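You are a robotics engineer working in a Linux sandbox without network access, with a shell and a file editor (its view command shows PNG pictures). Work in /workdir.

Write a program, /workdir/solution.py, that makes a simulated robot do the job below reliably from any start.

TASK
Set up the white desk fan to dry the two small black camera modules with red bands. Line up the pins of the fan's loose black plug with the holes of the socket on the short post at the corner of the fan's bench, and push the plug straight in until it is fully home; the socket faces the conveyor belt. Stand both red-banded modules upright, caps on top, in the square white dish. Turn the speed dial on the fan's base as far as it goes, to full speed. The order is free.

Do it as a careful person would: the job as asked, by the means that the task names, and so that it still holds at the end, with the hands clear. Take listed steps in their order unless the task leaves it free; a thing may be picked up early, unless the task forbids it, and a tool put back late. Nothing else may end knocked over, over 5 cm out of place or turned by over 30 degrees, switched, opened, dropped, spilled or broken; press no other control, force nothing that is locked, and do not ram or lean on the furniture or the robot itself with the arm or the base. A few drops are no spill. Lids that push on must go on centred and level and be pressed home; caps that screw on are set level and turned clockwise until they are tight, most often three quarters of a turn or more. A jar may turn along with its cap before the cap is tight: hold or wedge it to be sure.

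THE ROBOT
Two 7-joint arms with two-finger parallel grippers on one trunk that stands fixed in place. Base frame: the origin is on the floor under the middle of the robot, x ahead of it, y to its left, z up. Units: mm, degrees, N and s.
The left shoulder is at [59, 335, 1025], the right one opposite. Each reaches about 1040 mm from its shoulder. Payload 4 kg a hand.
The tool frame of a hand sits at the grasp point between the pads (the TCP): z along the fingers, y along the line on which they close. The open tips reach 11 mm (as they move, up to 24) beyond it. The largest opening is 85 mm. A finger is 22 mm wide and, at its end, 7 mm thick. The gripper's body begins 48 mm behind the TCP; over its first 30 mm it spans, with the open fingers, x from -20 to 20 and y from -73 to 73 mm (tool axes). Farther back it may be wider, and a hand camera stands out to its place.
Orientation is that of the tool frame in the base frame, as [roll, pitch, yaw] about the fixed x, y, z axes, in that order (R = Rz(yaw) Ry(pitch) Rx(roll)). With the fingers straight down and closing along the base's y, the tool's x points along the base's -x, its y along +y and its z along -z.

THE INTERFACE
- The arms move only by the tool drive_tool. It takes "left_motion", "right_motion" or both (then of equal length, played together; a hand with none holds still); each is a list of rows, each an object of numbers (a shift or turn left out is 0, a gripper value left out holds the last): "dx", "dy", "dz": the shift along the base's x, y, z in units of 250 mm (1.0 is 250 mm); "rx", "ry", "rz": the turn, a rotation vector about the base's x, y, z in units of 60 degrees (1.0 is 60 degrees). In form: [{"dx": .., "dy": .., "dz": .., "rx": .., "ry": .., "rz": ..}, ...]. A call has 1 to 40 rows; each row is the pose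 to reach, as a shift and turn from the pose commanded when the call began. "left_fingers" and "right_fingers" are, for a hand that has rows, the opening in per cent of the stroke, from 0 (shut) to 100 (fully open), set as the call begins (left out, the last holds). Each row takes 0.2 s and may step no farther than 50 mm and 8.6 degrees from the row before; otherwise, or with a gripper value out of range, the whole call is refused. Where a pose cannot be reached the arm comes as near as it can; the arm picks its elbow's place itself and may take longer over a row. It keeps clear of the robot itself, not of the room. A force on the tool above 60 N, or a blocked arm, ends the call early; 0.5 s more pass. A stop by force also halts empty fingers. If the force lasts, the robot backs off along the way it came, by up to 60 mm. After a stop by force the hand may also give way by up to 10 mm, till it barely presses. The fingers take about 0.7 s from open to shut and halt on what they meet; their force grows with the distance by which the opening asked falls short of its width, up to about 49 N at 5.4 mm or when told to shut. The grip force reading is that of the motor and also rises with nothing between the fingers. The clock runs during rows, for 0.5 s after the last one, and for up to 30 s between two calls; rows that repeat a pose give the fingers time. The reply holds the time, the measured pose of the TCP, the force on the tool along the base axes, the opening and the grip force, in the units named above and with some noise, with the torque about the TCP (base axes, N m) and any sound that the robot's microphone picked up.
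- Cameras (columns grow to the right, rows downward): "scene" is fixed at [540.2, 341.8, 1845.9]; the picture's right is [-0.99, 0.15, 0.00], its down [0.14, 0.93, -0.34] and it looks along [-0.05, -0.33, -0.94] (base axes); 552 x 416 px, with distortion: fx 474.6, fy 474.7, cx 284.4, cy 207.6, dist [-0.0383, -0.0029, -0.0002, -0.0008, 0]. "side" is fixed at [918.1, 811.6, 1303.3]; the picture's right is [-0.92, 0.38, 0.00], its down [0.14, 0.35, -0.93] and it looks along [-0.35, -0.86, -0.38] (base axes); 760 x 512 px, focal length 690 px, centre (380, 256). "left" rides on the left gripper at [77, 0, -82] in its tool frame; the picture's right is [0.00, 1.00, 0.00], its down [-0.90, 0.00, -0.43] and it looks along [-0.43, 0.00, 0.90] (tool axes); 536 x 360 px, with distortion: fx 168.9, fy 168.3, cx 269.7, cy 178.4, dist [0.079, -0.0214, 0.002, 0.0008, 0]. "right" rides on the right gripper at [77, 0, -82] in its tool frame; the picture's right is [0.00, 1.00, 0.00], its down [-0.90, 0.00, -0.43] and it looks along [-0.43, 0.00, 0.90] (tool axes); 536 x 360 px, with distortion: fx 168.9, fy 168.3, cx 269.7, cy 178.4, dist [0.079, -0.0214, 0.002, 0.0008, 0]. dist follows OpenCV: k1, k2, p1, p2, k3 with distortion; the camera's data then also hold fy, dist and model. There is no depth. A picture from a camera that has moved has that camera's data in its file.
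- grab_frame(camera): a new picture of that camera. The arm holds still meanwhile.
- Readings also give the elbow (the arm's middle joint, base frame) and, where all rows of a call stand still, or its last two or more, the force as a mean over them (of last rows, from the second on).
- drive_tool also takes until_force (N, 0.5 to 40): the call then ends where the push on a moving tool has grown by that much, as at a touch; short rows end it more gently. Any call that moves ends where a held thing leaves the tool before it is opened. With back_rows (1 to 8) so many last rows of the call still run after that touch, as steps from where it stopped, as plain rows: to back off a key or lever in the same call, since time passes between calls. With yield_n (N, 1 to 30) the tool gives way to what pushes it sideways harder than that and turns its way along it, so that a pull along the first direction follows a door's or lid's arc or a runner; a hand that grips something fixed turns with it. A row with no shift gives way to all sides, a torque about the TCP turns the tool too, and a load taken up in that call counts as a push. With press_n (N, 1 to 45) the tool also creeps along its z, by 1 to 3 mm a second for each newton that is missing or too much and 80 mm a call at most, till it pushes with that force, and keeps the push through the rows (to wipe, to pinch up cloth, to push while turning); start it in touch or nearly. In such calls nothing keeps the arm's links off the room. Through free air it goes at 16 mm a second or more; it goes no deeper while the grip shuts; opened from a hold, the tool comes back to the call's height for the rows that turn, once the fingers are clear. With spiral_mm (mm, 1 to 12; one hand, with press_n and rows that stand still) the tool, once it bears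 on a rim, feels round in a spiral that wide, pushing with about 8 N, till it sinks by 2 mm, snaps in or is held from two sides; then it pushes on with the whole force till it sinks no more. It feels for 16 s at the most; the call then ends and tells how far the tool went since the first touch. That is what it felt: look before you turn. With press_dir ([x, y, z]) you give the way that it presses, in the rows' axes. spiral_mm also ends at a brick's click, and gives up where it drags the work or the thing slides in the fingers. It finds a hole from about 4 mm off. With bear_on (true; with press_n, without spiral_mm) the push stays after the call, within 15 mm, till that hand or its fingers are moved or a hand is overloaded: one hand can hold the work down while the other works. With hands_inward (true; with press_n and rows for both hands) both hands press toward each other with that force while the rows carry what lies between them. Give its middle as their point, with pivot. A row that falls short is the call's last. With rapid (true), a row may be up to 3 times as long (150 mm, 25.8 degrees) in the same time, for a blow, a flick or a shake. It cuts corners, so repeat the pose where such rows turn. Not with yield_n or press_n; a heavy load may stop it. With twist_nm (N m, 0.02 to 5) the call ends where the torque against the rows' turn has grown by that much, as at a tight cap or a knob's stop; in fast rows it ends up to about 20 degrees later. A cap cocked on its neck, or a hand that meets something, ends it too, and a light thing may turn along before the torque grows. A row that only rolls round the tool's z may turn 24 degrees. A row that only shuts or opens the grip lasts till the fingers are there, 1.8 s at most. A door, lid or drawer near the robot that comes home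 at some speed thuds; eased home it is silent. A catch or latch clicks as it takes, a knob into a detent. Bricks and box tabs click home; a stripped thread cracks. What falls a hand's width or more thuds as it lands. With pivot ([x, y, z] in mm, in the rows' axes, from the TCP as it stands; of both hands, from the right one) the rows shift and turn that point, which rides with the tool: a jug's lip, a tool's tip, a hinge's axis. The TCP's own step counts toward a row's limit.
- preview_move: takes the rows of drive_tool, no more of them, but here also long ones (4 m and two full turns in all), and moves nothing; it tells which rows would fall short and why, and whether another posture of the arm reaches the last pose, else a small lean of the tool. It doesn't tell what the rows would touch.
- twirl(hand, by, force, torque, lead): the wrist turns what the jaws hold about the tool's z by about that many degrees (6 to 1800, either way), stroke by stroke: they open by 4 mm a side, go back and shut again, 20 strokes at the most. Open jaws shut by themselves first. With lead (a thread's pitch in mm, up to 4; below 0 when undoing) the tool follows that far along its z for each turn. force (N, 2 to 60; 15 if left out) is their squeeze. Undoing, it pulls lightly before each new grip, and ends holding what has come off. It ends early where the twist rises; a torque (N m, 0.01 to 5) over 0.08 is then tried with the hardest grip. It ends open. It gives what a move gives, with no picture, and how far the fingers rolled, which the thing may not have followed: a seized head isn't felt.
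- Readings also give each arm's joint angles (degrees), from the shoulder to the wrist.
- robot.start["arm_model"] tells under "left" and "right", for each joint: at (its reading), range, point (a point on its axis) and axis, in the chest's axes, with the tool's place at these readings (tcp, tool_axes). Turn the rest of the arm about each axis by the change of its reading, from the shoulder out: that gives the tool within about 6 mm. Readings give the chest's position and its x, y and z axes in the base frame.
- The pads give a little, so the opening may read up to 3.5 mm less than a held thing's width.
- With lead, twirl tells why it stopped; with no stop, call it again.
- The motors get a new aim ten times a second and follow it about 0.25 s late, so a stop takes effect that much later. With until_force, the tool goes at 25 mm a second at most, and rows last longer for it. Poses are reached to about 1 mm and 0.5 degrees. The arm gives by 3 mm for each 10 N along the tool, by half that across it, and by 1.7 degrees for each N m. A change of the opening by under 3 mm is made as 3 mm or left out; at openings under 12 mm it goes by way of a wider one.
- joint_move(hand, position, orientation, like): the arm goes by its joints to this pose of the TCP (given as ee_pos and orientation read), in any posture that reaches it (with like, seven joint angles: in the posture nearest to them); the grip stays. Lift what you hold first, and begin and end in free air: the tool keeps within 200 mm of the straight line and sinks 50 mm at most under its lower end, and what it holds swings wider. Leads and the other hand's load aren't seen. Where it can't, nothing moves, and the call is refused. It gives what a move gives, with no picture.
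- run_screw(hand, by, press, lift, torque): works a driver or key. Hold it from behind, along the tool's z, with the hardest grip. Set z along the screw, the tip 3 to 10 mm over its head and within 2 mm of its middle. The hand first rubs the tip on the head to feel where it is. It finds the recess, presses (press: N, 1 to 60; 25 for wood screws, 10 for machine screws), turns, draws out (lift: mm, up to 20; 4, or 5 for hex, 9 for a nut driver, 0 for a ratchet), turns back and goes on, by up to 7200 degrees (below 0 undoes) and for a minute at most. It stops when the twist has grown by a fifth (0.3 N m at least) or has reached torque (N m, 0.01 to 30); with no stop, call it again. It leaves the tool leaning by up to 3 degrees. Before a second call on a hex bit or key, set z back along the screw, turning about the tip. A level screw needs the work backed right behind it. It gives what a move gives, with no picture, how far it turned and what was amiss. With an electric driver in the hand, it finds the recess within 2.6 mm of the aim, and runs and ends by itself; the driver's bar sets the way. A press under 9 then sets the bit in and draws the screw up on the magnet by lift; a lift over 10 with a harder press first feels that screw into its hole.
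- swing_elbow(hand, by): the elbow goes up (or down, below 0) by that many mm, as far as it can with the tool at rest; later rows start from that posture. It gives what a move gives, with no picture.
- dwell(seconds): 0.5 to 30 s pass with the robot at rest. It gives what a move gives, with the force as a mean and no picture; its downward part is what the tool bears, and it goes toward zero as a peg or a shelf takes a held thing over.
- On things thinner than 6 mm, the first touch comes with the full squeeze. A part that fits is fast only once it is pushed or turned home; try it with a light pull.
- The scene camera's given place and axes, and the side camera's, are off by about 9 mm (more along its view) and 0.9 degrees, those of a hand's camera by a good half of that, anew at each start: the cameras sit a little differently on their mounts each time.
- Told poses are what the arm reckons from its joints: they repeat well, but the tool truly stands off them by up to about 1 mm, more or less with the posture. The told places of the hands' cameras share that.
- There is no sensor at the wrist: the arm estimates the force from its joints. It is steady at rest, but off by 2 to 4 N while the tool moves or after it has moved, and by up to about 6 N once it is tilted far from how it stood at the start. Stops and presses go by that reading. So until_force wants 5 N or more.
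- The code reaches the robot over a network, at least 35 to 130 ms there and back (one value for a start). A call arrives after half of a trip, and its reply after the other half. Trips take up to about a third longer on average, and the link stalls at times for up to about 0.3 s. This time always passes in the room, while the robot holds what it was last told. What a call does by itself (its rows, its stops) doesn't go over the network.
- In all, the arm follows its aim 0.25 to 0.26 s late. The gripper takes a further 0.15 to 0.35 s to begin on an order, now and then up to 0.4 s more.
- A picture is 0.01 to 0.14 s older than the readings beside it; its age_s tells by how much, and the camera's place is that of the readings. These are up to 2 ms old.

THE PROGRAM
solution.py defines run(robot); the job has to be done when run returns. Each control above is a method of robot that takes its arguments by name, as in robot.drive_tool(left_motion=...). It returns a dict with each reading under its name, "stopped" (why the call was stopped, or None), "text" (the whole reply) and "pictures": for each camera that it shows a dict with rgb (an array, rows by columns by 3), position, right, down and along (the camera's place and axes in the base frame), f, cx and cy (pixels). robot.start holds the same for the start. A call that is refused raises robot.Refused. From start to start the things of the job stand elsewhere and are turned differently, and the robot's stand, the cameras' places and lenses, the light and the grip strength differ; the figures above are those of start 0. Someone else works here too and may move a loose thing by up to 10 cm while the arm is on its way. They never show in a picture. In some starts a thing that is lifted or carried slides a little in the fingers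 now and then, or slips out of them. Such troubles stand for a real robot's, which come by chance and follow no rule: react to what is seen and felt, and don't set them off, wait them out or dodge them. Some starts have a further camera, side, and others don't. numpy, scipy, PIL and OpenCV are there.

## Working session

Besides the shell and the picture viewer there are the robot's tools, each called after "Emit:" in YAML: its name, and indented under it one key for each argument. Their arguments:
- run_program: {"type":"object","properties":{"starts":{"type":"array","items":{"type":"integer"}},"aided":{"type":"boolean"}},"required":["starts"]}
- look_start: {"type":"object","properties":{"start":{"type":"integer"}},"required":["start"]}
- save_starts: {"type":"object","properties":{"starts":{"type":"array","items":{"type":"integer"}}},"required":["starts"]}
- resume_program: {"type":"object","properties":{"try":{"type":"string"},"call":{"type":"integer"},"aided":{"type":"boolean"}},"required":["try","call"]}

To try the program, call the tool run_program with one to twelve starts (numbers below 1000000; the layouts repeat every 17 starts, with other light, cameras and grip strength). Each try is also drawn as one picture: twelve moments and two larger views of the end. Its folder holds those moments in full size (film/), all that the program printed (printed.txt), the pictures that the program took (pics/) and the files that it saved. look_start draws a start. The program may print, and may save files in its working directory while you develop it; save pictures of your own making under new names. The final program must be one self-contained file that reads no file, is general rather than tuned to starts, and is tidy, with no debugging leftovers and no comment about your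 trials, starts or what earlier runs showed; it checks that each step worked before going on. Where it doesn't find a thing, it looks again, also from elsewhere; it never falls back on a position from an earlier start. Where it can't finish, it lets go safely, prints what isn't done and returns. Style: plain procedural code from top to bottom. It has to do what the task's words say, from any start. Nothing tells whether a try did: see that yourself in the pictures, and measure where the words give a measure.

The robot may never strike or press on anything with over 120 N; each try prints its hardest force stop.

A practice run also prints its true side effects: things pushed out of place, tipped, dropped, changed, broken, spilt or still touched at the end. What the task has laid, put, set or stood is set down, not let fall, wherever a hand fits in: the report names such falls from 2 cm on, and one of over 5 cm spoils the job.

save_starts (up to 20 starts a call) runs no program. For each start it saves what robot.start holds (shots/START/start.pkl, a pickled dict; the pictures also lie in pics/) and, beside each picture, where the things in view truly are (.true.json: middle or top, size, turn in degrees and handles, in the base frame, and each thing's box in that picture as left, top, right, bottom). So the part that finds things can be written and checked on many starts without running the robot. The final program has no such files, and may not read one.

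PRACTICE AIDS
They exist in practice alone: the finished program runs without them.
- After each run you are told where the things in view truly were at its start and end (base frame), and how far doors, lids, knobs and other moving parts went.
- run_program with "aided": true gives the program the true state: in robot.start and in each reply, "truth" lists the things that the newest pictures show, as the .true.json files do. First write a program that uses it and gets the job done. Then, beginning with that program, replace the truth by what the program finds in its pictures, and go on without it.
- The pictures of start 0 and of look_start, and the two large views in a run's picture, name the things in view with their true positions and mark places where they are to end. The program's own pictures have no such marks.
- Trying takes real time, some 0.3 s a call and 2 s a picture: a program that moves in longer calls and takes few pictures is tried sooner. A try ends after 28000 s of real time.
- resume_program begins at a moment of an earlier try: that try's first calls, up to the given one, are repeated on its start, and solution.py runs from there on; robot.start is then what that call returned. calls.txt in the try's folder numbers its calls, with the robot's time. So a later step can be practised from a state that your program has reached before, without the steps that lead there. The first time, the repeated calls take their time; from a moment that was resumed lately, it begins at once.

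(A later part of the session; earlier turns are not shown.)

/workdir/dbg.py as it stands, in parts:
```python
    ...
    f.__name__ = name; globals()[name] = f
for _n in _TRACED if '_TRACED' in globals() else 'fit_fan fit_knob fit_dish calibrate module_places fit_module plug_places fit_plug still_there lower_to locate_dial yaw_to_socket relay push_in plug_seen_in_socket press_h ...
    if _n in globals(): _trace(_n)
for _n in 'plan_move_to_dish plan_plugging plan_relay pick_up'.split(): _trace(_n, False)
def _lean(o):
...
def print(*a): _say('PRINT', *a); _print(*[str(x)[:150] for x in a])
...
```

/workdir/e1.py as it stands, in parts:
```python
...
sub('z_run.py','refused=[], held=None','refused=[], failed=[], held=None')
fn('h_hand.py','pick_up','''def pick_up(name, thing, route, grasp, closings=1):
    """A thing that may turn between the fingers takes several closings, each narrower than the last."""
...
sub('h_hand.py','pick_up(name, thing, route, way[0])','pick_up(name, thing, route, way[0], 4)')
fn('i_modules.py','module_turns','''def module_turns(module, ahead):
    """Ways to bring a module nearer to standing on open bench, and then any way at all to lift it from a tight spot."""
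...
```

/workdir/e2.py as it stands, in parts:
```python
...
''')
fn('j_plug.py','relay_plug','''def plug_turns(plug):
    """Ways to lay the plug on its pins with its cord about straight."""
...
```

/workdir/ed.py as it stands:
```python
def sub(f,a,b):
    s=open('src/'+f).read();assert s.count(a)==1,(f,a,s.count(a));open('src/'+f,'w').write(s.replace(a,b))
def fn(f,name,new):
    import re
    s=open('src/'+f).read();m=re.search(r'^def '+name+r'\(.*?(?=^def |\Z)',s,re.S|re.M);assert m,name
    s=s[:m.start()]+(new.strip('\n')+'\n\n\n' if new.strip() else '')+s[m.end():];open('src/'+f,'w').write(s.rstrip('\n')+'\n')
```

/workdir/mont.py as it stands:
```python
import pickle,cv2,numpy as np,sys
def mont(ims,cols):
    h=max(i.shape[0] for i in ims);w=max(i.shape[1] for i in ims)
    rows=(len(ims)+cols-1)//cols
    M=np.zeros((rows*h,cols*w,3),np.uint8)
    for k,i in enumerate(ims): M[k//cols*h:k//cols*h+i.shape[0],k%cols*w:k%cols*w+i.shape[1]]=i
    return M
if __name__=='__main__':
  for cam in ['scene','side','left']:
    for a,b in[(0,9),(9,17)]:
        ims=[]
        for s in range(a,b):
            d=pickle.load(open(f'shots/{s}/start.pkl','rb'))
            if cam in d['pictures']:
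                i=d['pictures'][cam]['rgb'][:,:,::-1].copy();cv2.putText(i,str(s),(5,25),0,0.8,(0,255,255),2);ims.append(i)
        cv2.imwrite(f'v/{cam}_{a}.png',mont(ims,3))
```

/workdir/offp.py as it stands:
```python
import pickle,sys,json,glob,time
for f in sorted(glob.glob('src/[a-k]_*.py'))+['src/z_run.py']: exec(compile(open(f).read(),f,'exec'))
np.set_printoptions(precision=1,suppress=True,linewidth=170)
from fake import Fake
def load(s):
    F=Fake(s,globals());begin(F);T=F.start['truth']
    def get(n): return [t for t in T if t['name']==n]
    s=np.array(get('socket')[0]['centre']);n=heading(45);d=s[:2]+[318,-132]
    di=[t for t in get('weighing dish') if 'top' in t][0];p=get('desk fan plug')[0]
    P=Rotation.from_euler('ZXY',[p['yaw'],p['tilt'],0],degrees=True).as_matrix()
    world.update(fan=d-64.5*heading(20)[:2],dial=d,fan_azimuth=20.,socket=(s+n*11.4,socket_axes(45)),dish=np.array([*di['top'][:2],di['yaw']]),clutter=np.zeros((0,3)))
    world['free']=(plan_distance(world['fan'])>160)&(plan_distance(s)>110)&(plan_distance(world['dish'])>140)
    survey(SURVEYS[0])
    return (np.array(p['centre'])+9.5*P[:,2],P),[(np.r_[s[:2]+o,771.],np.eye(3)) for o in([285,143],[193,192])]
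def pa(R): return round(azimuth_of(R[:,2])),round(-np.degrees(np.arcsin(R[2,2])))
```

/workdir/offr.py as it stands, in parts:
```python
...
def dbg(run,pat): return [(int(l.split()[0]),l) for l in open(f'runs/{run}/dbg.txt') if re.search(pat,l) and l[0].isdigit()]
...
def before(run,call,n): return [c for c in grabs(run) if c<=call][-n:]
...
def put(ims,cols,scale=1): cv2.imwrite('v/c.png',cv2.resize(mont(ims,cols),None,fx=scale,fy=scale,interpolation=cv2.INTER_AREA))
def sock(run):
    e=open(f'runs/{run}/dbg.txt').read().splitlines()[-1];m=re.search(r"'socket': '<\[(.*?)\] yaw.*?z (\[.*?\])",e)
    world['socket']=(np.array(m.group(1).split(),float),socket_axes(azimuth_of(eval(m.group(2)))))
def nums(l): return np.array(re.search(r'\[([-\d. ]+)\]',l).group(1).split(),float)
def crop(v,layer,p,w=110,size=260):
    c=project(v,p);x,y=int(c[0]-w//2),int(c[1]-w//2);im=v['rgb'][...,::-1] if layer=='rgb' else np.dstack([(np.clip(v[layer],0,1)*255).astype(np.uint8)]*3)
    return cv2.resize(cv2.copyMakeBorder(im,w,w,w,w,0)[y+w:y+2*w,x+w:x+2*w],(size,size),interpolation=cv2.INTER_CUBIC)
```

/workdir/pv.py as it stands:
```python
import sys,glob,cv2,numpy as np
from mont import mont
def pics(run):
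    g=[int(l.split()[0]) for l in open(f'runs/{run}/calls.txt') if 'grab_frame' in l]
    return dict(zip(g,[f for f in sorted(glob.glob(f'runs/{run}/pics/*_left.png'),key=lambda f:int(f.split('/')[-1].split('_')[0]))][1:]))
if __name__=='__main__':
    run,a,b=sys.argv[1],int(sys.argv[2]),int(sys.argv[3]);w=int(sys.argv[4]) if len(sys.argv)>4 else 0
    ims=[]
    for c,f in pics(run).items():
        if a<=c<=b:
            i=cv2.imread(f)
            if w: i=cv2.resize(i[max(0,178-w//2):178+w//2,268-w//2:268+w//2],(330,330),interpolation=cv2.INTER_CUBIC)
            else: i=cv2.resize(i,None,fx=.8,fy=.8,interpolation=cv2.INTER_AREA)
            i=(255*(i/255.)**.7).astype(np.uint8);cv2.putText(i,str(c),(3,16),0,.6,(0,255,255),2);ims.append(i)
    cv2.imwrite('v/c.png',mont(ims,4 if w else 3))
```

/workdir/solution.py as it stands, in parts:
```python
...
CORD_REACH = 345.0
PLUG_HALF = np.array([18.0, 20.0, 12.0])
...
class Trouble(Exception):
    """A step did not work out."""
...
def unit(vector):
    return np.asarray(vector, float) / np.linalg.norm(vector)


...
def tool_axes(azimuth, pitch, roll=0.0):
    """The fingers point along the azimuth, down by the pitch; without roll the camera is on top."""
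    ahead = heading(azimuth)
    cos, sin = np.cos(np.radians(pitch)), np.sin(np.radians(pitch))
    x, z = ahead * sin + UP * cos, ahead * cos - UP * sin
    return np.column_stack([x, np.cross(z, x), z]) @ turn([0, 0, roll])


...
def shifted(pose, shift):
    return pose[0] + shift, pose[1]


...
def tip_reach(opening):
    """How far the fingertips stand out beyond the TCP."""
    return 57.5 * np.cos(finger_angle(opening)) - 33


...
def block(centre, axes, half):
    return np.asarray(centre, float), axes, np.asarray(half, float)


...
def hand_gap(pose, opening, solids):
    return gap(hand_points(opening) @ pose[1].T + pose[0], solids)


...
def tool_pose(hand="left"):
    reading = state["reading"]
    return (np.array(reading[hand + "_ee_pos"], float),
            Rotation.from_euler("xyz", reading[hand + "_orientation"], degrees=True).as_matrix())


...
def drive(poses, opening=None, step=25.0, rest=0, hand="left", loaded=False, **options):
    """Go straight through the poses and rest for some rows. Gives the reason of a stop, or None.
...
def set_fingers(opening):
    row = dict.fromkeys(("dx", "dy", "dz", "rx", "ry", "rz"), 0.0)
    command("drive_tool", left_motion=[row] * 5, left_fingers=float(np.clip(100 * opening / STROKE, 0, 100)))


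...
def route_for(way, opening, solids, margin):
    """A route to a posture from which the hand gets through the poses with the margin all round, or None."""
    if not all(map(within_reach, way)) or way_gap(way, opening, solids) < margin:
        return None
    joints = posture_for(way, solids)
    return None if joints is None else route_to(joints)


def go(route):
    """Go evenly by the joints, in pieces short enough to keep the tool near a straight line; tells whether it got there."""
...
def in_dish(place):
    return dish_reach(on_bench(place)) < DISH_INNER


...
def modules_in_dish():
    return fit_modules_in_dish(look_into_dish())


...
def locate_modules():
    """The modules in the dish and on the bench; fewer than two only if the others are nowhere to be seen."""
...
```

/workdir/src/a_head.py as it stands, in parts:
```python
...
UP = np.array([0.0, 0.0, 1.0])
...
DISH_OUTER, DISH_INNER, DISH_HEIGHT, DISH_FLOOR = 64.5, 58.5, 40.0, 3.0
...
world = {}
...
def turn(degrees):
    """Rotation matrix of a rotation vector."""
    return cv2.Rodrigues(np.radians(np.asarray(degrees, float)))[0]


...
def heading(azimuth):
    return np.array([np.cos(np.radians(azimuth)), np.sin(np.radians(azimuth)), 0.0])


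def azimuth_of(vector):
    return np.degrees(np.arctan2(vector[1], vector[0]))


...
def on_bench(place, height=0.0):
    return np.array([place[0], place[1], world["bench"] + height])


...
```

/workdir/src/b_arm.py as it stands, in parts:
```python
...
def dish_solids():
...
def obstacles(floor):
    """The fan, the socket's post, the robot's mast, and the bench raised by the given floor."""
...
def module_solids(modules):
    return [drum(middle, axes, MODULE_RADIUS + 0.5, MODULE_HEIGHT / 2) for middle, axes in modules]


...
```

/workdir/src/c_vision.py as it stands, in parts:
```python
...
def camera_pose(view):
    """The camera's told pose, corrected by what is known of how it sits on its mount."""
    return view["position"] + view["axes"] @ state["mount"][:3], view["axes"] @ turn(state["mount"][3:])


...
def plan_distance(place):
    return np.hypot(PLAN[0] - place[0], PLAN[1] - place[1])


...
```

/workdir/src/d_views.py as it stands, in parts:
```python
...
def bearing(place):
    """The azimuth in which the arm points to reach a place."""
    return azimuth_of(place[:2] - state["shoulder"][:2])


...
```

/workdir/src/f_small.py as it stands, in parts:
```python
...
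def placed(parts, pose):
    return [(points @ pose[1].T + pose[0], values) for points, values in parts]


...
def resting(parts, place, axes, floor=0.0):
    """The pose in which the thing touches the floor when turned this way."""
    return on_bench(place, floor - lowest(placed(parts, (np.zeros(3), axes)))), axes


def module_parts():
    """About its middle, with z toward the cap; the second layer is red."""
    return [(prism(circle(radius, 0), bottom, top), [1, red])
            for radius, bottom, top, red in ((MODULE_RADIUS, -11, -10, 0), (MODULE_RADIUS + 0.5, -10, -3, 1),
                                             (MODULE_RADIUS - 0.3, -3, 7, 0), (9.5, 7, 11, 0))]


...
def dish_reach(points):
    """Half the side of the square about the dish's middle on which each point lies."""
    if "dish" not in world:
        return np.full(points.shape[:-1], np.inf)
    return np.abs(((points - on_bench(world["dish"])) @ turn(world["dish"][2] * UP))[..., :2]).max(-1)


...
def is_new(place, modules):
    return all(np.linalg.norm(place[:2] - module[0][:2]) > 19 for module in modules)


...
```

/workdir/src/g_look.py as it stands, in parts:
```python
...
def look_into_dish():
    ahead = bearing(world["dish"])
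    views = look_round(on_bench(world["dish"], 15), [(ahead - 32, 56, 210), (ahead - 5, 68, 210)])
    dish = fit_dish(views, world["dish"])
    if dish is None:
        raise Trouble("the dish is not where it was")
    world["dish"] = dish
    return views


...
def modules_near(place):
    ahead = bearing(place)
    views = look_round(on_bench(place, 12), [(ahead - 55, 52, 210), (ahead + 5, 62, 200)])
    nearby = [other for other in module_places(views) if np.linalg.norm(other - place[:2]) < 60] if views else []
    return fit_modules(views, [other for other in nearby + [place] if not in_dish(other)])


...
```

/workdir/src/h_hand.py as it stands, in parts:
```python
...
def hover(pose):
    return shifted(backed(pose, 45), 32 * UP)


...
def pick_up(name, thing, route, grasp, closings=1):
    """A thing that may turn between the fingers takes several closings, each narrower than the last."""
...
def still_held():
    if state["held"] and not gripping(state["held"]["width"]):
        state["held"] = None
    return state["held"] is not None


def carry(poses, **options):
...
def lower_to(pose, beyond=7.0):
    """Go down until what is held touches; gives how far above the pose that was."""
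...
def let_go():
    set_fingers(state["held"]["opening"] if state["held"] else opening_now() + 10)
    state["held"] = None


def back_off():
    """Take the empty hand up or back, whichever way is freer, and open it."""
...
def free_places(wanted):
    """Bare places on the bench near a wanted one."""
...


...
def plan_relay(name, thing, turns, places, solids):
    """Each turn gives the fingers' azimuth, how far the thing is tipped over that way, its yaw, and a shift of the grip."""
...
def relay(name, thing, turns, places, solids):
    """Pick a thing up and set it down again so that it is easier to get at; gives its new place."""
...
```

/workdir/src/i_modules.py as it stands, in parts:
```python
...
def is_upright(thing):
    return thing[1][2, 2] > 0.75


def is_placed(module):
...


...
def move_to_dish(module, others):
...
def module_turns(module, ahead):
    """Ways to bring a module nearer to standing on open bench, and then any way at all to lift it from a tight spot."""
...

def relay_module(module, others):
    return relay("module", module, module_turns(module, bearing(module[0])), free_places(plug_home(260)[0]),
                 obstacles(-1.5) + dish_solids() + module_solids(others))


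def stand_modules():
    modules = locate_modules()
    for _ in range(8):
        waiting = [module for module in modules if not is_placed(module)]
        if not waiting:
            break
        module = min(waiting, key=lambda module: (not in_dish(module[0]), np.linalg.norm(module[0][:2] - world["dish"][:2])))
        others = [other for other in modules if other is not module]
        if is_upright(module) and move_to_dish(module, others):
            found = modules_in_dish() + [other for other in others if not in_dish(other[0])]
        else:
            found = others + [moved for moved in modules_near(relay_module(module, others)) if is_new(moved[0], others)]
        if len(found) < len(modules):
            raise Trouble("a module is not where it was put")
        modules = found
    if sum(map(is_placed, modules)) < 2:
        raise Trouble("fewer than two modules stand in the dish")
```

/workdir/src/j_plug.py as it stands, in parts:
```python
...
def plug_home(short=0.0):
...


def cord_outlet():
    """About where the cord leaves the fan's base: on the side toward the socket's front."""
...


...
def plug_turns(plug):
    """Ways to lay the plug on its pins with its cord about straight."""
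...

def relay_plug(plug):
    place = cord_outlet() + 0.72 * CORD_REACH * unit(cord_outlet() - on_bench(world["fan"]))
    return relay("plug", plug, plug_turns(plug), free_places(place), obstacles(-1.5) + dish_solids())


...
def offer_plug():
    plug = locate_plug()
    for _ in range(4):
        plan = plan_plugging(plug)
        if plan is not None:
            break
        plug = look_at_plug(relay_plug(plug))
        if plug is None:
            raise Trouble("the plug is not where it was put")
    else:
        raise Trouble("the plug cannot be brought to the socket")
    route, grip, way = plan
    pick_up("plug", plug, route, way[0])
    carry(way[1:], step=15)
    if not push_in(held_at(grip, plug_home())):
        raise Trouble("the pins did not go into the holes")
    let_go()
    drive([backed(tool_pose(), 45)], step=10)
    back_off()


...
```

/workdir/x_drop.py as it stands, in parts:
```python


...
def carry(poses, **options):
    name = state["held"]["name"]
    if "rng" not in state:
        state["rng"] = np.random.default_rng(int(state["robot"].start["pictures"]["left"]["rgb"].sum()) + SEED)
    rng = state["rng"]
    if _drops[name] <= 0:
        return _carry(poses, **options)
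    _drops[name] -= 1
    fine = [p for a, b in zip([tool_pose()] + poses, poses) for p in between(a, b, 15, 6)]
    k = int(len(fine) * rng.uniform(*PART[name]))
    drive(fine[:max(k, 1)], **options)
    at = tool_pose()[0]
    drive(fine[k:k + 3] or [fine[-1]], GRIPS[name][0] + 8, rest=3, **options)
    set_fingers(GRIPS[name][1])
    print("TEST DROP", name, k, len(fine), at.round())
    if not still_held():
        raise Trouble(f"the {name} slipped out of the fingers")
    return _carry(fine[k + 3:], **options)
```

View /workdir/v/c.png

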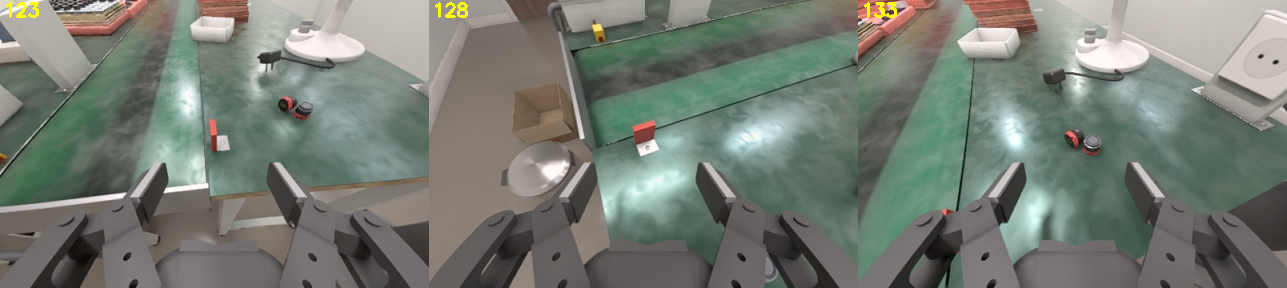

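```bash
cd /workdir && cat > q3.py <<'E'
exec(open('offp.py').read())
from multiprocessing import Pool
def one(s):
    plug,mods=load(s);rng=np.random.default_rng(s);parts=module_parts();D=world['dish'];R=turn(D[2]*UP);out={};T=0
    for kind in ('dish','mid','wall','pair'):
      out[kind]=[]
      for k in range(5):
        ax=turn(rng.uniform(0,360)*UP)@turn([0,rng.choice([90,90,90,0,180]) if kind in('wall','pair') else 90,0]);others=[]
        P=np.vstack([p for p,_ in placed(parts,(np.zeros(3),R.T@ax))]);lo,hi=-DISH_INNER-P.min(0)[:2],DISH_INNER-P.max(0)[:2]
        if kind=='dish': m=resting(parts,on_bench(D)+R@np.r_[np.clip(rng.uniform(-55,55,2),lo,hi),0],ax,DISH_FLOOR)
        if kind=='mid': m=resting(parts,on_bench(D)+15*heading(bearing(D))+rng.normal(0,5,3),ax,DISH_FLOOR)
        if kind=='wall':
            d=heading(bearing(D)+180+rng.uniform(-60,60));r=60
            while dish_reach(np.vstack([p for p,_ in placed(parts,(on_bench(D)+r*d,ax))])).min()<DISH_OUTER+k*3: r+=1
            m=resting(parts,on_bench(D)+r*d,ax)
        if kind=='pair':
            others=[mods[1]];m=resting(parts,mods[1][0]+(28+2*k)*heading(rng.uniform(0,360)),ax)
        t=time.time();free=world['free'].copy();world['free']=free&(plan_distance(m[0])>60)&(plan_distance(mods[1][0])>60)
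        p=plan_relay('module',m,module_turns(m,bearing(m[0])),free_places(plug_home(260)[0]),obstacles(-1.5)+dish_solids()+module_solids(others));world['free']=free
        out[kind].append(p is not None);T=max(T,time.time()-t)
    print(s,D.round(),{k:sum(v) for k,v in out.items()},round(T),flush=True)
with Pool(2) as p: p.map(one,range(17),1)
E
OMP_NUM_THREADS=1 timeout 575 python q3.py
```

```text
1 [863.  15.  87.] {'dish': 2, 'mid': 5, 'wall': 5, 'pair': 5} 3
0 [857.  65.  74.] {'dish': 1, 'mid': 5, 'wall': 5, 'pair': 5} 5
2 [855.  32.   0.] {'dish': 1, 'mid': 5, 'wall': 5, 'pair': 5} 3
4 [ 882.  -59. -152.] {'dish': 0, 'mid': 5, 'wall': 3, 'pair': 5} 3
3 [830.   6. 118.] {'dish': 2, 'mid': 5, 'wall': 0, 'pair': 5} 6
5 [856.  97. -97.] {'dish': 2, 'mid': 5, 'wall': 5, 'pair': 5} 5
6 [ 907. -106. -119.] {'dish': 0, 'mid': 1, 'wall': 5, 'pair': 5} 6
8 [826.  55.  63.] {'dish': 2, 'mid': 5, 'wall': 4, 'pair': 5} 2
7 [990. -17. 115.] {'dish': 0, 'mid': 0, 'wall': 4, 'pair': 5} 3
10 [ 907.  -66. -155.] {'dish': 0, 'mid': 4, 'wall': 4, 'pair': 5} 3
9 [809.  74.  54.] {'dish': 2, 'mid': 5, 'wall': 3, 'pair': 5} 7
11 [784. 114. -14.] {'dish': 2, 'mid': 5, 'wall': 5, 'pair': 5} 2
12 [878. -26. 143.] {'dish': 2, 'mid': 5, 'wall': 3, 'pair': 5} 2
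13 [999. -39. 121.] {'dish': 0, 'mid': 0, 'wall': 1, 'pair': 5} 3
14 [856.  78. -37.] {'dish': 4, 'mid': 5, 'wall': 5, 'pair': 5} 5
15 [829.  52. -36.] {'dish': 3, 'mid': 5, 'wall': 5, 'pair': 5} 2
16 [914. -26.  35.] {'dish': 0, 'mid': 5, 'wall': 3, 'pair': 5} 3
```

```bash
cd /workdir && cat > e3.py <<'E'
from ed import *
fn('h_hand.py','relay','''def relay(name, thing, plan):
    """Pick a thing up and set it down again so that it is easier to get at; gives its new place."""
    route, way, end = plan
    pick_up(name, thing, route, way[0], 4)
    carry(way[1:-1], step=15)
    if lower_to(way[-1]) > 12 and still_held():
        raise Trouble(f"the {name} did not get down to the bench")
    let_go()
    drive([hover(way[-1])], step=12)
    back_off()
    return end[0]


def plan_nudge(name, thing, shift, solids):
    """The fingertips come down behind the thing if there is room, or else on its top."""
    body = module_solids([thing]) if name == "module" else [block(*thing, PLUG_HALF - 1)]
    for behind, pitch, side in itertools.product((30, 24, 18, 12, 6, 0, -5), (80, 65, 50, 38), (0, -25, 25, -50, 50)):
        axes = tool_axes(bearing(thing[0]) + side, pitch)
        touch = thing[0] - behind * unit(shift) - axes @ [-11, 0, tip_reach(0)], axes
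        while hand_gap(touch, 0, body) < -1.5:
            touch = shifted(touch, 0.5 * UP)
        end = shifted(touch, shift + max(behind - 15, 5) * unit(shift))
        way = [hover(touch), touch, end, hover(end)]
        route = route_for(way, 0, solids, 1.5)
        if route is not None:
            return route, way
    raise Trouble(f"the hand cannot get at the {name}")


def nudge(name, thing, goal, solids):
    """Slide a thing toward the goal with the shut fingertips, where they cannot get round it; gives its new place."""
    shift = on_bench(goal) - on_bench(thing[0])
    shift = unit(shift) * np.clip(np.linalg.norm(shift), 12, 45)
    route, way = plan_nudge(name, thing, shift, solids)
    if not go(route):
        raise Trouble(f"the arm found no way to the {name}")
    set_fingers(0)
    drive([way[1]], step=5, rest=1, until_force=8)
    drive([shifted(tool_pose(), way[2][0] - way[1][0])], step=4, until_force=12)
    drive([hover(tool_pose())], step=10)
    back_off()
    return thing[0] + shift
''')
fn('i_modules.py','relay_module','''def rearrange_module(module, others):
    """Bring a module nearer to being ready for the dish; gives its new place."""
    solids, open_place = obstacles(-1.5) + dish_solids() + module_solids(others), plug_home(260)[0]
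    plan = plan_relay("module", module, module_turns(module, bearing(module[0])), free_places(open_place), solids)
    if plan is not None:
        return relay("module", module, plan)
    roomiest = on_bench(world["dish"]) + 15 * heading(bearing(world["dish"]))
    return nudge("module", module, roomiest if in_dish(module[0]) else open_place, solids)
''')
fn('i_modules.py','stand_modules','''def stand_modules():
    modules = locate_modules()
    for _ in range(9):
        waiting = [module for module in modules if not is_placed(module)]
        if not waiting:
            break
        module = min(waiting, key=lambda module: (not in_dish(module[0]), np.linalg.norm(module[0][:2] - world["dish"][:2])))
        others = [other for other in modules if other is not module]
        place = world["dish"] if is_upright(module) and move_to_dish(module, others) else rearrange_module(module, others)
        found = modules_in_dish() if in_dish(place) else modules_near(place)
        found += [other for other in others if is_new(other[0], found) and not (in_dish(place) and in_dish(other[0]))]
        if len(found) != len(modules):
            raise Trouble("a module is not where it was put")
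        modules = found
    if sum(map(is_placed, modules)) < 2:
        raise Trouble("fewer than two modules stand in the dish")
''')
fn('j_plug.py','relay_plug','''def rearrange_plug(plug):
    """Bring the plug nearer to being ready for the socket; gives its new place."""
    solids = obstacles(-1.5) + dish_solids()
    open_place = cord_outlet() + 0.72 * CORD_REACH * unit(cord_outlet() - on_bench(world["fan"]))
    plan = plan_relay("plug", plug, plug_turns(plug), free_places(open_place), solids)
    return nudge("plug", plug, open_place, solids) if plan is None else relay("plug", plug, plan)
''')
sub('j_plug.py','relay_plug(plug))','rearrange_plug(plug))')
E
python e3.py; sed -i "s/yaw_to_socket relay push_in/yaw_to_socket relay nudge push_in/; s/'plan_move_to_dish plan_plugging plan_relay pick_up'/'plan_move_to_dish plan_plugging plan_relay'/; s/ module_places fit_module plug_places/ module_places fit_modules plug_places/" dbg.py
cat > x_mods.py <<'E'


def plug_in(): pass
def turn_dial(): pass
E
cat > x_par.py <<'E'


DROPS=(1,0)
SEED=1
PART={"module":(0.72,1.0),"plug":(0.3,1.0)}
E
bash build.sh dbg.py x_par.py x_drop.py x_mods.py; python -c "import solution"; sed -i 's/set_fingers(GRIPS\[name\]\[1\])/set_fingers(GRIPS[name][0]-GRIPS[name][1])/' x_drop.py; bash build.sh dbg.py x_par.py x_drop.py x_mods.py; grep -n "set_fingers(GRIPS" solution.py
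```

```text
1818:    set_fingers(GRIPS[name][0]-GRIPS[name][1])
```

Emit:
run_program:
  starts: [0,3,5,8,12,15]
  aided: true

```text
start 0: the program ran to its end; ended at 386 s after 172 calls; force stops 0; side effects: none; picture: runs/029_start0/film.png
truly, at the start (base frame, mm): desk fan plug middle [523.0, 122.0, 780.0], turned -83.0 degrees; socket middle [387.0, 34.0, 845.0], turned 135.0 degrees; red-banded reject module middle [672.0, 177.0, 770.0], turned 135.0 degrees; weighing dish top [857.0, 65.0, 763.0], turned 74.0 degrees; red-banded reject module middle [580.0, 226.0, 770.0], turned 135.0 degrees; desk fan speed dial middle [705.0, -98.0, 807.0], turned to 0.0 degrees (shut 0.0, open 120.0); desk fan vanes middle [678.0, -108.0, 1025.0], turned to -0.0 degrees (shut 0.0, open 180.0); round cap middle [580.0, 226.0, 777.0], turned 135.0 degrees; desk fan middle [639.0, -122.0, 959.0], turned 110.0 degrees; desk fan cord middle [507.0, 46.0, 774.0]; round cap middle [672.0, 177.0, 777.0], turned 135.0 degrees
truly, at the end (base frame, mm): desk fan plug middle [523.0, 122.0, 780.0], turned -83.0 degrees; socket middle [387.0, 34.0, 845.0], turned 135.0 degrees; red-banded reject module middle [834.0, 67.0, 774.0], turned -122.0 degrees; weighing dish top [857.0, 65.0, 763.0], turned 74.0 degrees; red-banded reject module middle [877.0, 59.0, 774.0], turned 135.0 degrees; desk fan speed dial middle [705.0, -98.0, 807.0], turned to 0.0 degrees (shut 0.0, open 120.0); desk fan cord middle [507.0, 46.0, 774.0]; desk fan vanes middle [678.0, -108.0, 1025.0], turned to -0.0 degrees (shut 0.0, open 180.0)
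truly, parts that move: desk fan speed dial turns from 0 (shut) to 120 (open) degrees: 0 at the start, 0 to 0 on the way, 0 at the end; desk fan vanes turns from 0 (shut) to 180 (open) degrees: -0 at the start, -0 to -0 on the way, -0 at the end; belt speed dial turns from 0 (shut) to 180 (open) degrees: 0 at the start, 0 to 0 on the way, 0 at the end
TEST DROP module 13 17 [784. 102. 844.]
stand_modules: the module slipped out of the fingers
All done.

start 3: the program ran to its end; ended at 609 s after 257 calls; force stops 0; side effects: none; picture: runs/029_start3/film.png
truly, at the start (base frame, mm): desk fan plug middle [494.0, 99.0, 779.0], turned -100.0 degrees; socket middle [352.0, -1.0, 845.0], turned 135.0 degrees; red-banded reject module middle [636.0, 141.0, 770.0], turned 135.0 degrees; weighing dish top [830.0, 6.0, 763.0], turned 118.0 degrees; red-banded reject module middle [544.0, 191.0, 770.0], turned 135.0 degrees; desk fan speed dial middle [669.0, -133.0, 807.0], turned to 0.0 degrees (shut 0.0, open 120.0); desk fan vanes middle [643.0, -143.0, 1025.0], turned to -0.0 degrees (shut 0.0, open 180.0); desk fan middle [604.0, -157.0, 959.0], turned 110.0 degrees; round cap middle [544.0, 191.0, 777.0], turned 135.0 degrees; desk fan cord middle [482.0, 28.0, 773.0]; round cap middle [636.0, 141.0, 777.0], turned 135.0 degrees
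truly, at the end (base frame, mm): desk fan plug middle [494.0, 99.0, 779.0], turned -100.0 degrees; socket middle [352.0, -1.0, 845.0], turned 135.0 degrees; red-banded reject module middle [788.0, 33.0, 774.0], turned 151.0 degrees; weighing dish top [830.0, 6.0, 763.0], turned 118.0 degrees; red-banded reject module middle [842.0, 2.0, 774.0], turned 155.0 degrees; desk fan speed dial middle [669.0, -133.0, 807.0], turned to 0.0 degrees (shut 0.0, open 120.0); desk fan cord middle [482.0, 28.0, 773.0]; desk fan vanes middle [643.0, -143.0, 1025.0], turned to -0.0 degrees (shut 0.0, open 180.0)
truly, parts that move: desk fan speed dial turns from 0 (shut) to 120 (open) degrees: 0 at the start, 0 to 0 on the way, 0 at the end; desk fan vanes turns from 0 (shut) to 180 (open) degrees: -0 at the start, -0 to -0 on the way, -0 at the end; belt speed dial turns from 0 (shut) to 180 (open) degrees: 0 at the start, 0 to 0 on the way, 0 at the end; belt main switch turns from 0 (shut) to 90 (open) degrees: 0 at the start, 0 to 0 on the way, 0 at the end; belt stop button slides from 0 (shut) to 4 (open) mm: -0 at the start, -0 to -0 on the way, -0 at the end; tester hood turns from 0 (shut) to 105 (open) degrees: -0 at the start, -0 to -0 on the way, -0 at the end; emergency stop knob slides from 0 (shut) to 7 (open) mm: 0 at the start, 0 to 0 on the way, 0 at the end
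TEST DROP module 15 19 [769.  48. 845.]
stand_modules: the module slipped out of the fingers
stand_modules: the hand cannot get at the module
stand_modules: the hand cannot get at the module
stand_modules: fewer than two modules stand in the dish
stand_modules: the hand cannot get at the module
stand_modules: the hand cannot get at the module
Not done: the two modules standing in the dish

start 5: the program ran to its end; ended at 279 s after 126 calls; force stops 0; side effects: none; picture: runs/029_start5/film.png
truly, at the start (base frame, mm): desk fan plug middle [561.0, 105.0, 781.0], turned 113.0 degrees; socket middle [423.0, -1.0, 845.0], turned 135.0 degrees; red-banded reject module middle [707.0, 141.0, 770.0], turned 135.0 degrees; weighing dish top [856.0, 97.0, 763.0], turned -97.0 degrees; red-banded reject module middle [615.0, 191.0, 770.0], turned 135.0 degrees; desk fan speed dial middle [740.0, -133.0, 807.0], turned to 0.0 degrees (shut 0.0, open 120.0); desk fan vanes middle [713.0, -143.0, 1025.0], turned to -0.0 degrees (shut 0.0, open 180.0); round cap middle [615.0, 191.0, 777.0], turned 135.0 degrees
truly, at the end (base frame, mm): desk fan plug middle [561.0, 105.0, 781.0], turned 113.0 degrees; socket middle [423.0, -1.0, 845.0], turned 135.0 degrees; red-banded reject module middle [820.0, 92.0, 774.0], turned 124.0 degrees; weighing dish top [856.0, 97.0, 763.0], turned -97.0 degrees; red-banded reject module middle [872.0, 91.0, 774.0], turned 156.0 degrees; desk fan speed dial middle [740.0, -133.0, 807.0], turned to 0.0 degrees (shut 0.0, open 120.0)
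truly, parts that move: desk fan speed dial turns from 0 (shut) to 120 (open) degrees: 0 at the start, 0 to 0 on the way, 0 at the end; desk fan vanes turns from 0 (shut) to 180 (open) degrees: -0 at the start, -0 to -0 on the way, -0 at the end
TEST DROP module 12 14 [810. 104. 844.]
stand_modules: the module slipped out of the fingers
All done.

start 8: the program ran to its end; ended at 384 s after 167 calls; force stops 0; side effects: none; picture: runs/029_start8/film.png
truly, at the start (base frame, mm): desk fan plug middle [507.0, 152.0, 781.0], turned 69.0 degrees; socket middle [352.0, -1.0, 845.0], turned 135.0 degrees; red-banded reject module middle [636.0, 141.0, 770.0], turned 135.0 degrees; weighing dish top [826.0, 55.0, 763.0], turned 63.0 degrees; red-banded reject module middle [544.0, 191.0, 770.0], turned 135.0 degrees; desk fan speed dial middle [669.0, -133.0, 807.0], turned to 0.0 degrees (shut 0.0, open 120.0); desk fan vanes middle [643.0, -143.0, 1025.0], turned to -0.0 degrees (shut 0.0, open 180.0); desk fan middle [604.0, -157.0, 959.0], turned 110.0 degrees; round cap middle [544.0, 191.0, 777.0], turned 135.0 degrees; desk fan cord middle [551.0, 45.0, 769.0]; round cap middle [636.0, 141.0, 777.0], turned 135.0 degrees
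truly, at the end (base frame, mm): desk fan plug middle [507.0, 152.0, 781.0], turned 69.0 degrees; socket middle [352.0, -1.0, 845.0], turned 135.0 degrees; red-banded reject module middle [808.0, 64.0, 774.0], turned 152.0 degrees; weighing dish top [826.0, 55.0, 763.0], turned 63.0 degrees; red-banded reject module middle [847.0, 49.0, 774.0], turned 70.0 degrees; desk fan speed dial middle [669.0, -133.0, 807.0], turned to 0.0 degrees (shut 0.0, open 120.0); desk fan vanes middle [643.0, -143.0, 1025.0], turned to -0.0 degrees (shut 0.0, open 180.0); desk fan cord middle [551.0, 45.0, 769.0]
truly, parts that move: desk fan speed dial turns from 0 (shut) to 120 (open) degrees: 0 at the start, 0 to 0 on the way, 0 at the end; desk fan vanes turns from 0 (shut) to 180 (open) degrees: -0 at the start, -0 to -0 on the way, -0 at the end; belt speed dial turns from 0 (shut) to 180 (open) degrees: 0 at the start, 0 to 0 on the way, 0 at the end; belt main switch turns from 0 (shut) to 90 (open) degrees: 0 at the start, 0 to 0 on the way, 0 at the end
TEST DROP module 15 17 [781.  75. 843.]
stand_modules: the module slipped out of the fingers
All done.

start 12: the program ran to its end; ended at 338 s after 147 calls; force stops 0; side effects: none; picture: runs/029_start12/film.png
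truly, at the start (base frame, mm): desk fan plug middle [429.0, -18.0, 781.0], turned 166.0 degrees; socket middle [352.0, -1.0, 845.0], turned 135.0 degrees; red-banded reject module middle [636.0, 141.0, 770.0], turned 135.0 degrees; weighing dish top [878.0, -26.0, 763.0], turned 143.0 degrees; red-banded reject module middle [544.0, 191.0, 770.0], turned 135.0 degrees; desk fan speed dial middle [669.0, -133.0, 807.0], turned to 0.0 degrees (shut 0.0, open 120.0); desk fan vanes middle [643.0, -143.0, 1025.0], turned to -0.0 degrees (shut 0.0, open 180.0); desk fan middle [604.0, -157.0, 959.0], turned 110.0 degrees; round cap middle [544.0, 191.0, 777.0], turned 135.0 degrees; desk fan cord middle [498.0, 22.0, 771.0]; round cap middle [636.0, 141.0, 777.0], turned 135.0 degrees
truly, at the end (base frame, mm): desk fan plug middle [429.0, -18.0, 781.0], turned 166.0 degrees; socket middle [352.0, -1.0, 845.0], turned 135.0 degrees; red-banded reject module middle [904.0, -41.0, 774.0], turned 157.0 degrees; weighing dish top [878.0, -26.0, 763.0], turned 143.0 degrees; red-banded reject module middle [870.0, -21.0, 774.0], turned 141.0 degrees; desk fan speed dial middle [669.0, -133.0, 807.0], turned to 0.0 degrees (shut 0.0, open 120.0); desk fan cord middle [498.0, 22.0, 771.0]; desk fan vanes middle [643.0, -143.0, 1025.0], turned to -0.0 degrees (shut 0.0, open 180.0)
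truly, parts that move: desk fan speed dial turns from 0 (shut) to 120 (open) degrees: 0 at the start, 0 to 0 on the way, 0 at the end; desk fan vanes turns from 0 (shut) to 180 (open) degrees: -0 at the start, -0 to -0 on the way, -0 at the end; belt speed dial turns from 0 (shut) to 180 (open) degrees: 0 at the start, 0 to 0 on the way, 0 at the end; belt main switch turns from 0 (shut) to 90 (open) degrees: 0 at the start, 0 to 0 on the way, 0 at the end; emergency stop knob slides from 0 (shut) to 7 (open) mm: 0 at the start, 0 to 0 on the way, 0 at the end
TEST DROP module 23 26 [752.  61. 844.]
stand_modules: the module slipped out of the fingers
All done.

start 15: the program ran to its end; ended at 276 s after 124 calls; force stops 0; side effects: reject module was dropped, not set down; picture: runs/029_start15/film.png
truly, at the start (base frame, mm): desk fan plug middle [465.0, 22.0, 781.0], turned -76.0 degrees; socket middle [423.0, -72.0, 845.0], turned 135.0 degrees; weighing dish top [829.0, 52.0, 763.0], turned -36.0 degrees; red-banded reject module middle [615.0, 120.0, 770.0], turned 135.0 degrees; desk fan speed dial middle [740.0, -204.0, 807.0], turned to 0.0 degrees (shut 0.0, open 120.0); round cap middle [615.0, 120.0, 777.0], turned 135.0 degrees; desk fan cord middle [525.0, -63.0, 780.0]; desk fan vanes middle [713.0, -214.0, 1025.0], turned to -0.0 degrees (shut 0.0, open 180.0); round cap middle [707.0, 71.0, 777.0], turned 135.0 degrees
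truly, at the end (base frame, mm): desk fan plug middle [465.0, 22.0, 781.0], turned -76.0 degrees; socket middle [423.0, -72.0, 845.0], turned 135.0 degrees; red-banded reject module middle [818.0, 59.0, 774.0], turned 108.0 degrees; weighing dish top [829.0, 52.0, 763.0], turned -36.0 degrees; red-banded reject module middle [851.0, 40.0, 774.0], turned 135.0 degrees; desk fan speed dial middle [740.0, -204.0, 807.0], turned to 0.0 degrees (shut 0.0, open 120.0); desk fan cord middle [525.0, -63.0, 780.0]; desk fan vanes middle [713.0, -214.0, 1025.0], turned to -0.0 degrees (shut 0.0, open 180.0)
truly, parts that move: desk fan speed dial turns from 0 (shut) to 120 (open) degrees: 0 at the start, 0 to 0 on the way, 0 at the end; desk fan vanes turns from 0 (shut) to 180 (open) degrees: -0 at the start, -0 to -0 on the way, -0 at the end; emergency stop knob slides from 0 (shut) to 7 (open) mm: 0 at the start, 0 to 0 on the way, 0 at the end; belt speed dial turns from 0 (shut) to 180 (open) degrees: 0 at the start, 0 to 0 on the way, 0 at the end; belt main switch turns from 0 (shut) to 90 (open) degrees: 0 at the start, 0 to 0 on the way, 0 at the end
TEST DROP module 11 12 [802.  68. 843.]
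stand_modules: the module slipped out of the fingers
All done.
```

```bash
cd /workdir && for s in 3 0 8; do echo == $s; grep "PRINT\|fit_modules\|plan_\|STOP\|nudge\| relay" runs/029_start$s/dbg.txt | grep -v "fit_modules \[\]" | sed 's/ ((\[.*//' | cut -c1-190 | awk '/TEST DROP/{n++} n>=1' | sed -n 2,19p; done
```

```text
== 3
69 t=155 PRINT stand_modules: the module slipped out of the fingers
86 t=187 fit_modules [<[788.2  34.2 773.6] yaw -58 z [0.0, 0.0, 1.0]>]
94 t=212 fit_modules [<[544.9 192.1 770.6] yaw -8 z [0.0, 0.0, 1.0]>]
94 t=212 plan_move_to_dish True 
105 t=242 drive_tool STOP stopped in row 8 (left hand): the force on the tool changed by as much as was asked;   [842.1   3.8 796.4] [-1.   1.1 -2.3] 25.2
114 t=262 fit_modules [<[843.    2.5 773.6] yaw -1 z [0.0, 0.0, 1.0]>, <[786.6  35.3 773.6] yaw 6 z [0.0, 0.0, -1.0]>]
114 t=262 plan_relay False 
114 t=262 PRINT stand_modules: the hand cannot get at the module
129 t=294 fit_modules [<[842.8   2.5 773.6] yaw -1 z [0.0, 0.0, 1.0]>, <[786.6  35.2 773.6] yaw -10 z [0.0, -0.0, -1.0]>]
129 t=294 plan_relay False 
129 t=294 PRINT stand_modules: the hand cannot get at the module
144 t=326 fit_modules [<[842.9   2.6 773.6] yaw -7 z [0.0, 0.0, 1.0]>, <[787.9  34.1 773.6] yaw -3 z [0.0, 0.0, 1.0]>]
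158 t=354 fit_modules [<[842.7   2.7 773.6] yaw -7 z [0.0, 0.0, 1.0]>]
222 t=530 PRINT stand_modules: fewer than two modules stand in the dish
238 t=560 fit_modules [<[843.    3.2 773.6] yaw -0 z [0.0, 0.0, 1.0]>, <[786.9  36.  773.6] yaw -7 z [0.0, -0.0, -1.0]>]
238 t=560 plan_relay False 
238 t=560 PRINT stand_modules: the hand cannot get at the module
253 t=594 fit_modules [<[843.2   3.1 773.6] yaw -1 z [0.0, 0.0, 1.0]>, <[787.1  35.6 773.6] yaw 0 z [0.0, 0.0, -1.0]>]
== 0
66 t=141 PRINT stand_modules: the module slipped out of the fingers
90 t=192 fit_modules [<[580.5 226.1 771.2] yaw 11 z [0.0, 0.0, 1.0]>]
99 t=216 fit_modules [<[779.6  86.5 773.2] yaw -200 z [-0.94, 0.34, 0.0]>]
99 t=216 plan_relay True 
110 t=241 drive_tool STOP stopped in row 8 (left hand): the force on the tool changed by as much as was asked;   [604.5 265.2 791.1] [ 0.6 -1.  -0.5] 25.2
113 t=249 relay [617.  261.  771.2] 
120 t=265 fit_modules [<[580.1 226.9 771.2] yaw -2 z [0.0, 0.0, 1.0]>, <[616.4 261.7 771.2] yaw 0 z [0.0, 0.0, 1.0]>]
120 t=265 plan_move_to_dish True 
130 t=286 drive_tool STOP stopped in row 8 (left hand): the force on the tool changed by as much as was asked;   [834.6  67.4 797.7] [ 1.4 -2.1 -0.1] 25.5
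139 t=305 fit_modules [<[833.9  66.5 774.2] yaw 1 z [0.0, 0.0, 1.0]>]
139 t=305 plan_move_to_dish True 
148 t=323 drive_tool STOP stopped in row 8 (left hand): the force on the tool changed by as much as was asked;   [875.2  59.9 796.6] [ 1.6 -1.8  0.1] 25.5
157 t=342 fit_modules [<[879.   57.8 774.2] yaw 32 z [0.0, 0.0, 1.0]>, <[834.2  66.4 774.2] yaw -2 z [0.0, 0.0, 1.0]>]
170 t=369 fit_modules [<[878.7  57.8 774.2] yaw 0 z [0.0, 0.0, 1.0]>, <[834.2  66.3 774.2] yaw 4 z [0.0, 0.0, 1.0]>]
172 t=386 PRINT All done.
== 8
67 t=142 PRINT stand_modules: the module slipped out of the fingers
85 t=176 fit_modules [<[794.   73.2 774.5] yaw -4 z [0.0, -0.0, -1.0]>]
93 t=198 fit_modules [<[544.7 190.6 771.5] yaw -3 z [0.0, 0.0, 1.0]>]
93 t=198 plan_relay True 
102 t=224 drive_tool STOP stopped in row 8 (left hand): the force on the tool changed by as much as was asked;   [588.4 213.6 794.4] [0.9 0.1 0.9] 25.2
105 t=232 relay [590.  213.  771.5] 
113 t=254 fit_modules [<[544.6 191.  771.5] yaw 0 z [0.0, 0.0, 1.0]>, <[593.9 211.4 771.5] yaw -1 z [0.0, 0.0, 1.0]>]
113 t=254 plan_move_to_dish True 
123 t=278 drive_tool STOP stopped in row 8 (left hand): the force on the tool changed by as much as was asked;   [808.8  63.9 796.8] [ 1.8 -0.6  0.7] 25.2
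132 t=297 fit_modules [<[808.3  63.8 774.5] yaw 1 z [0.0, 0.0, 1.0]>]
132 t=297 plan_move_to_dish True 
142 t=318 drive_tool STOP stopped in row 8 (left hand): the force on the tool changed by as much as was asked;   [846.3  49.3 797. ] [1.2 0.8 1.7] 25.2
151 t=338 fit_modules [<[808.9  63.6 774.5] yaw 15 z [0.0, 0.0, 1.0]>, <[847.4  48.8 774.5] yaw -8 z [0.0, 0.0, 1.0]>]
165 t=367 fit_modules [<[808.7  63.5 774.5] yaw 4 z [0.0, 0.0, 1.0]>, <[847.5  48.7 774.5] yaw -1 z [0.0, 0.0, 1.0]>]
167 t=384 PRINT All done.
```

```bash
cd /workdir && cat > q4.py <<'E'
exec(open('offr.py').read())
run='029_start3';cs=before(run,114,2)+before(run,158,2);V=load(run,cs);sock(run)
world['dish']=nums(dbg(run,'fit_dish')[-1][1])
ims=[crop(V[c],l,on_bench([810,20],10),110,300) for l in('rgb','blot') for c in cs]
for c in cs:
    p,a=camera_pose(V[c]);d=on_bench(world['dish'])-p;print(c,p,azimuth_of(d),np.degrees(np.arcsin(-unit(d)[2])))
put(ims,4)
E
python q4.py
```

```text
111 [760.53 101.7  943.31] -53.460663550137625 57.31158958355626
114 [759.46  42.13 963.62] -26.25057289644974 68.72477784562442
155 [760.89 101.78 942.53] -53.62779022182384 57.23358729137994
158 [758.78  42.12 964.22] -26.0287675085423 68.63259985549853
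```

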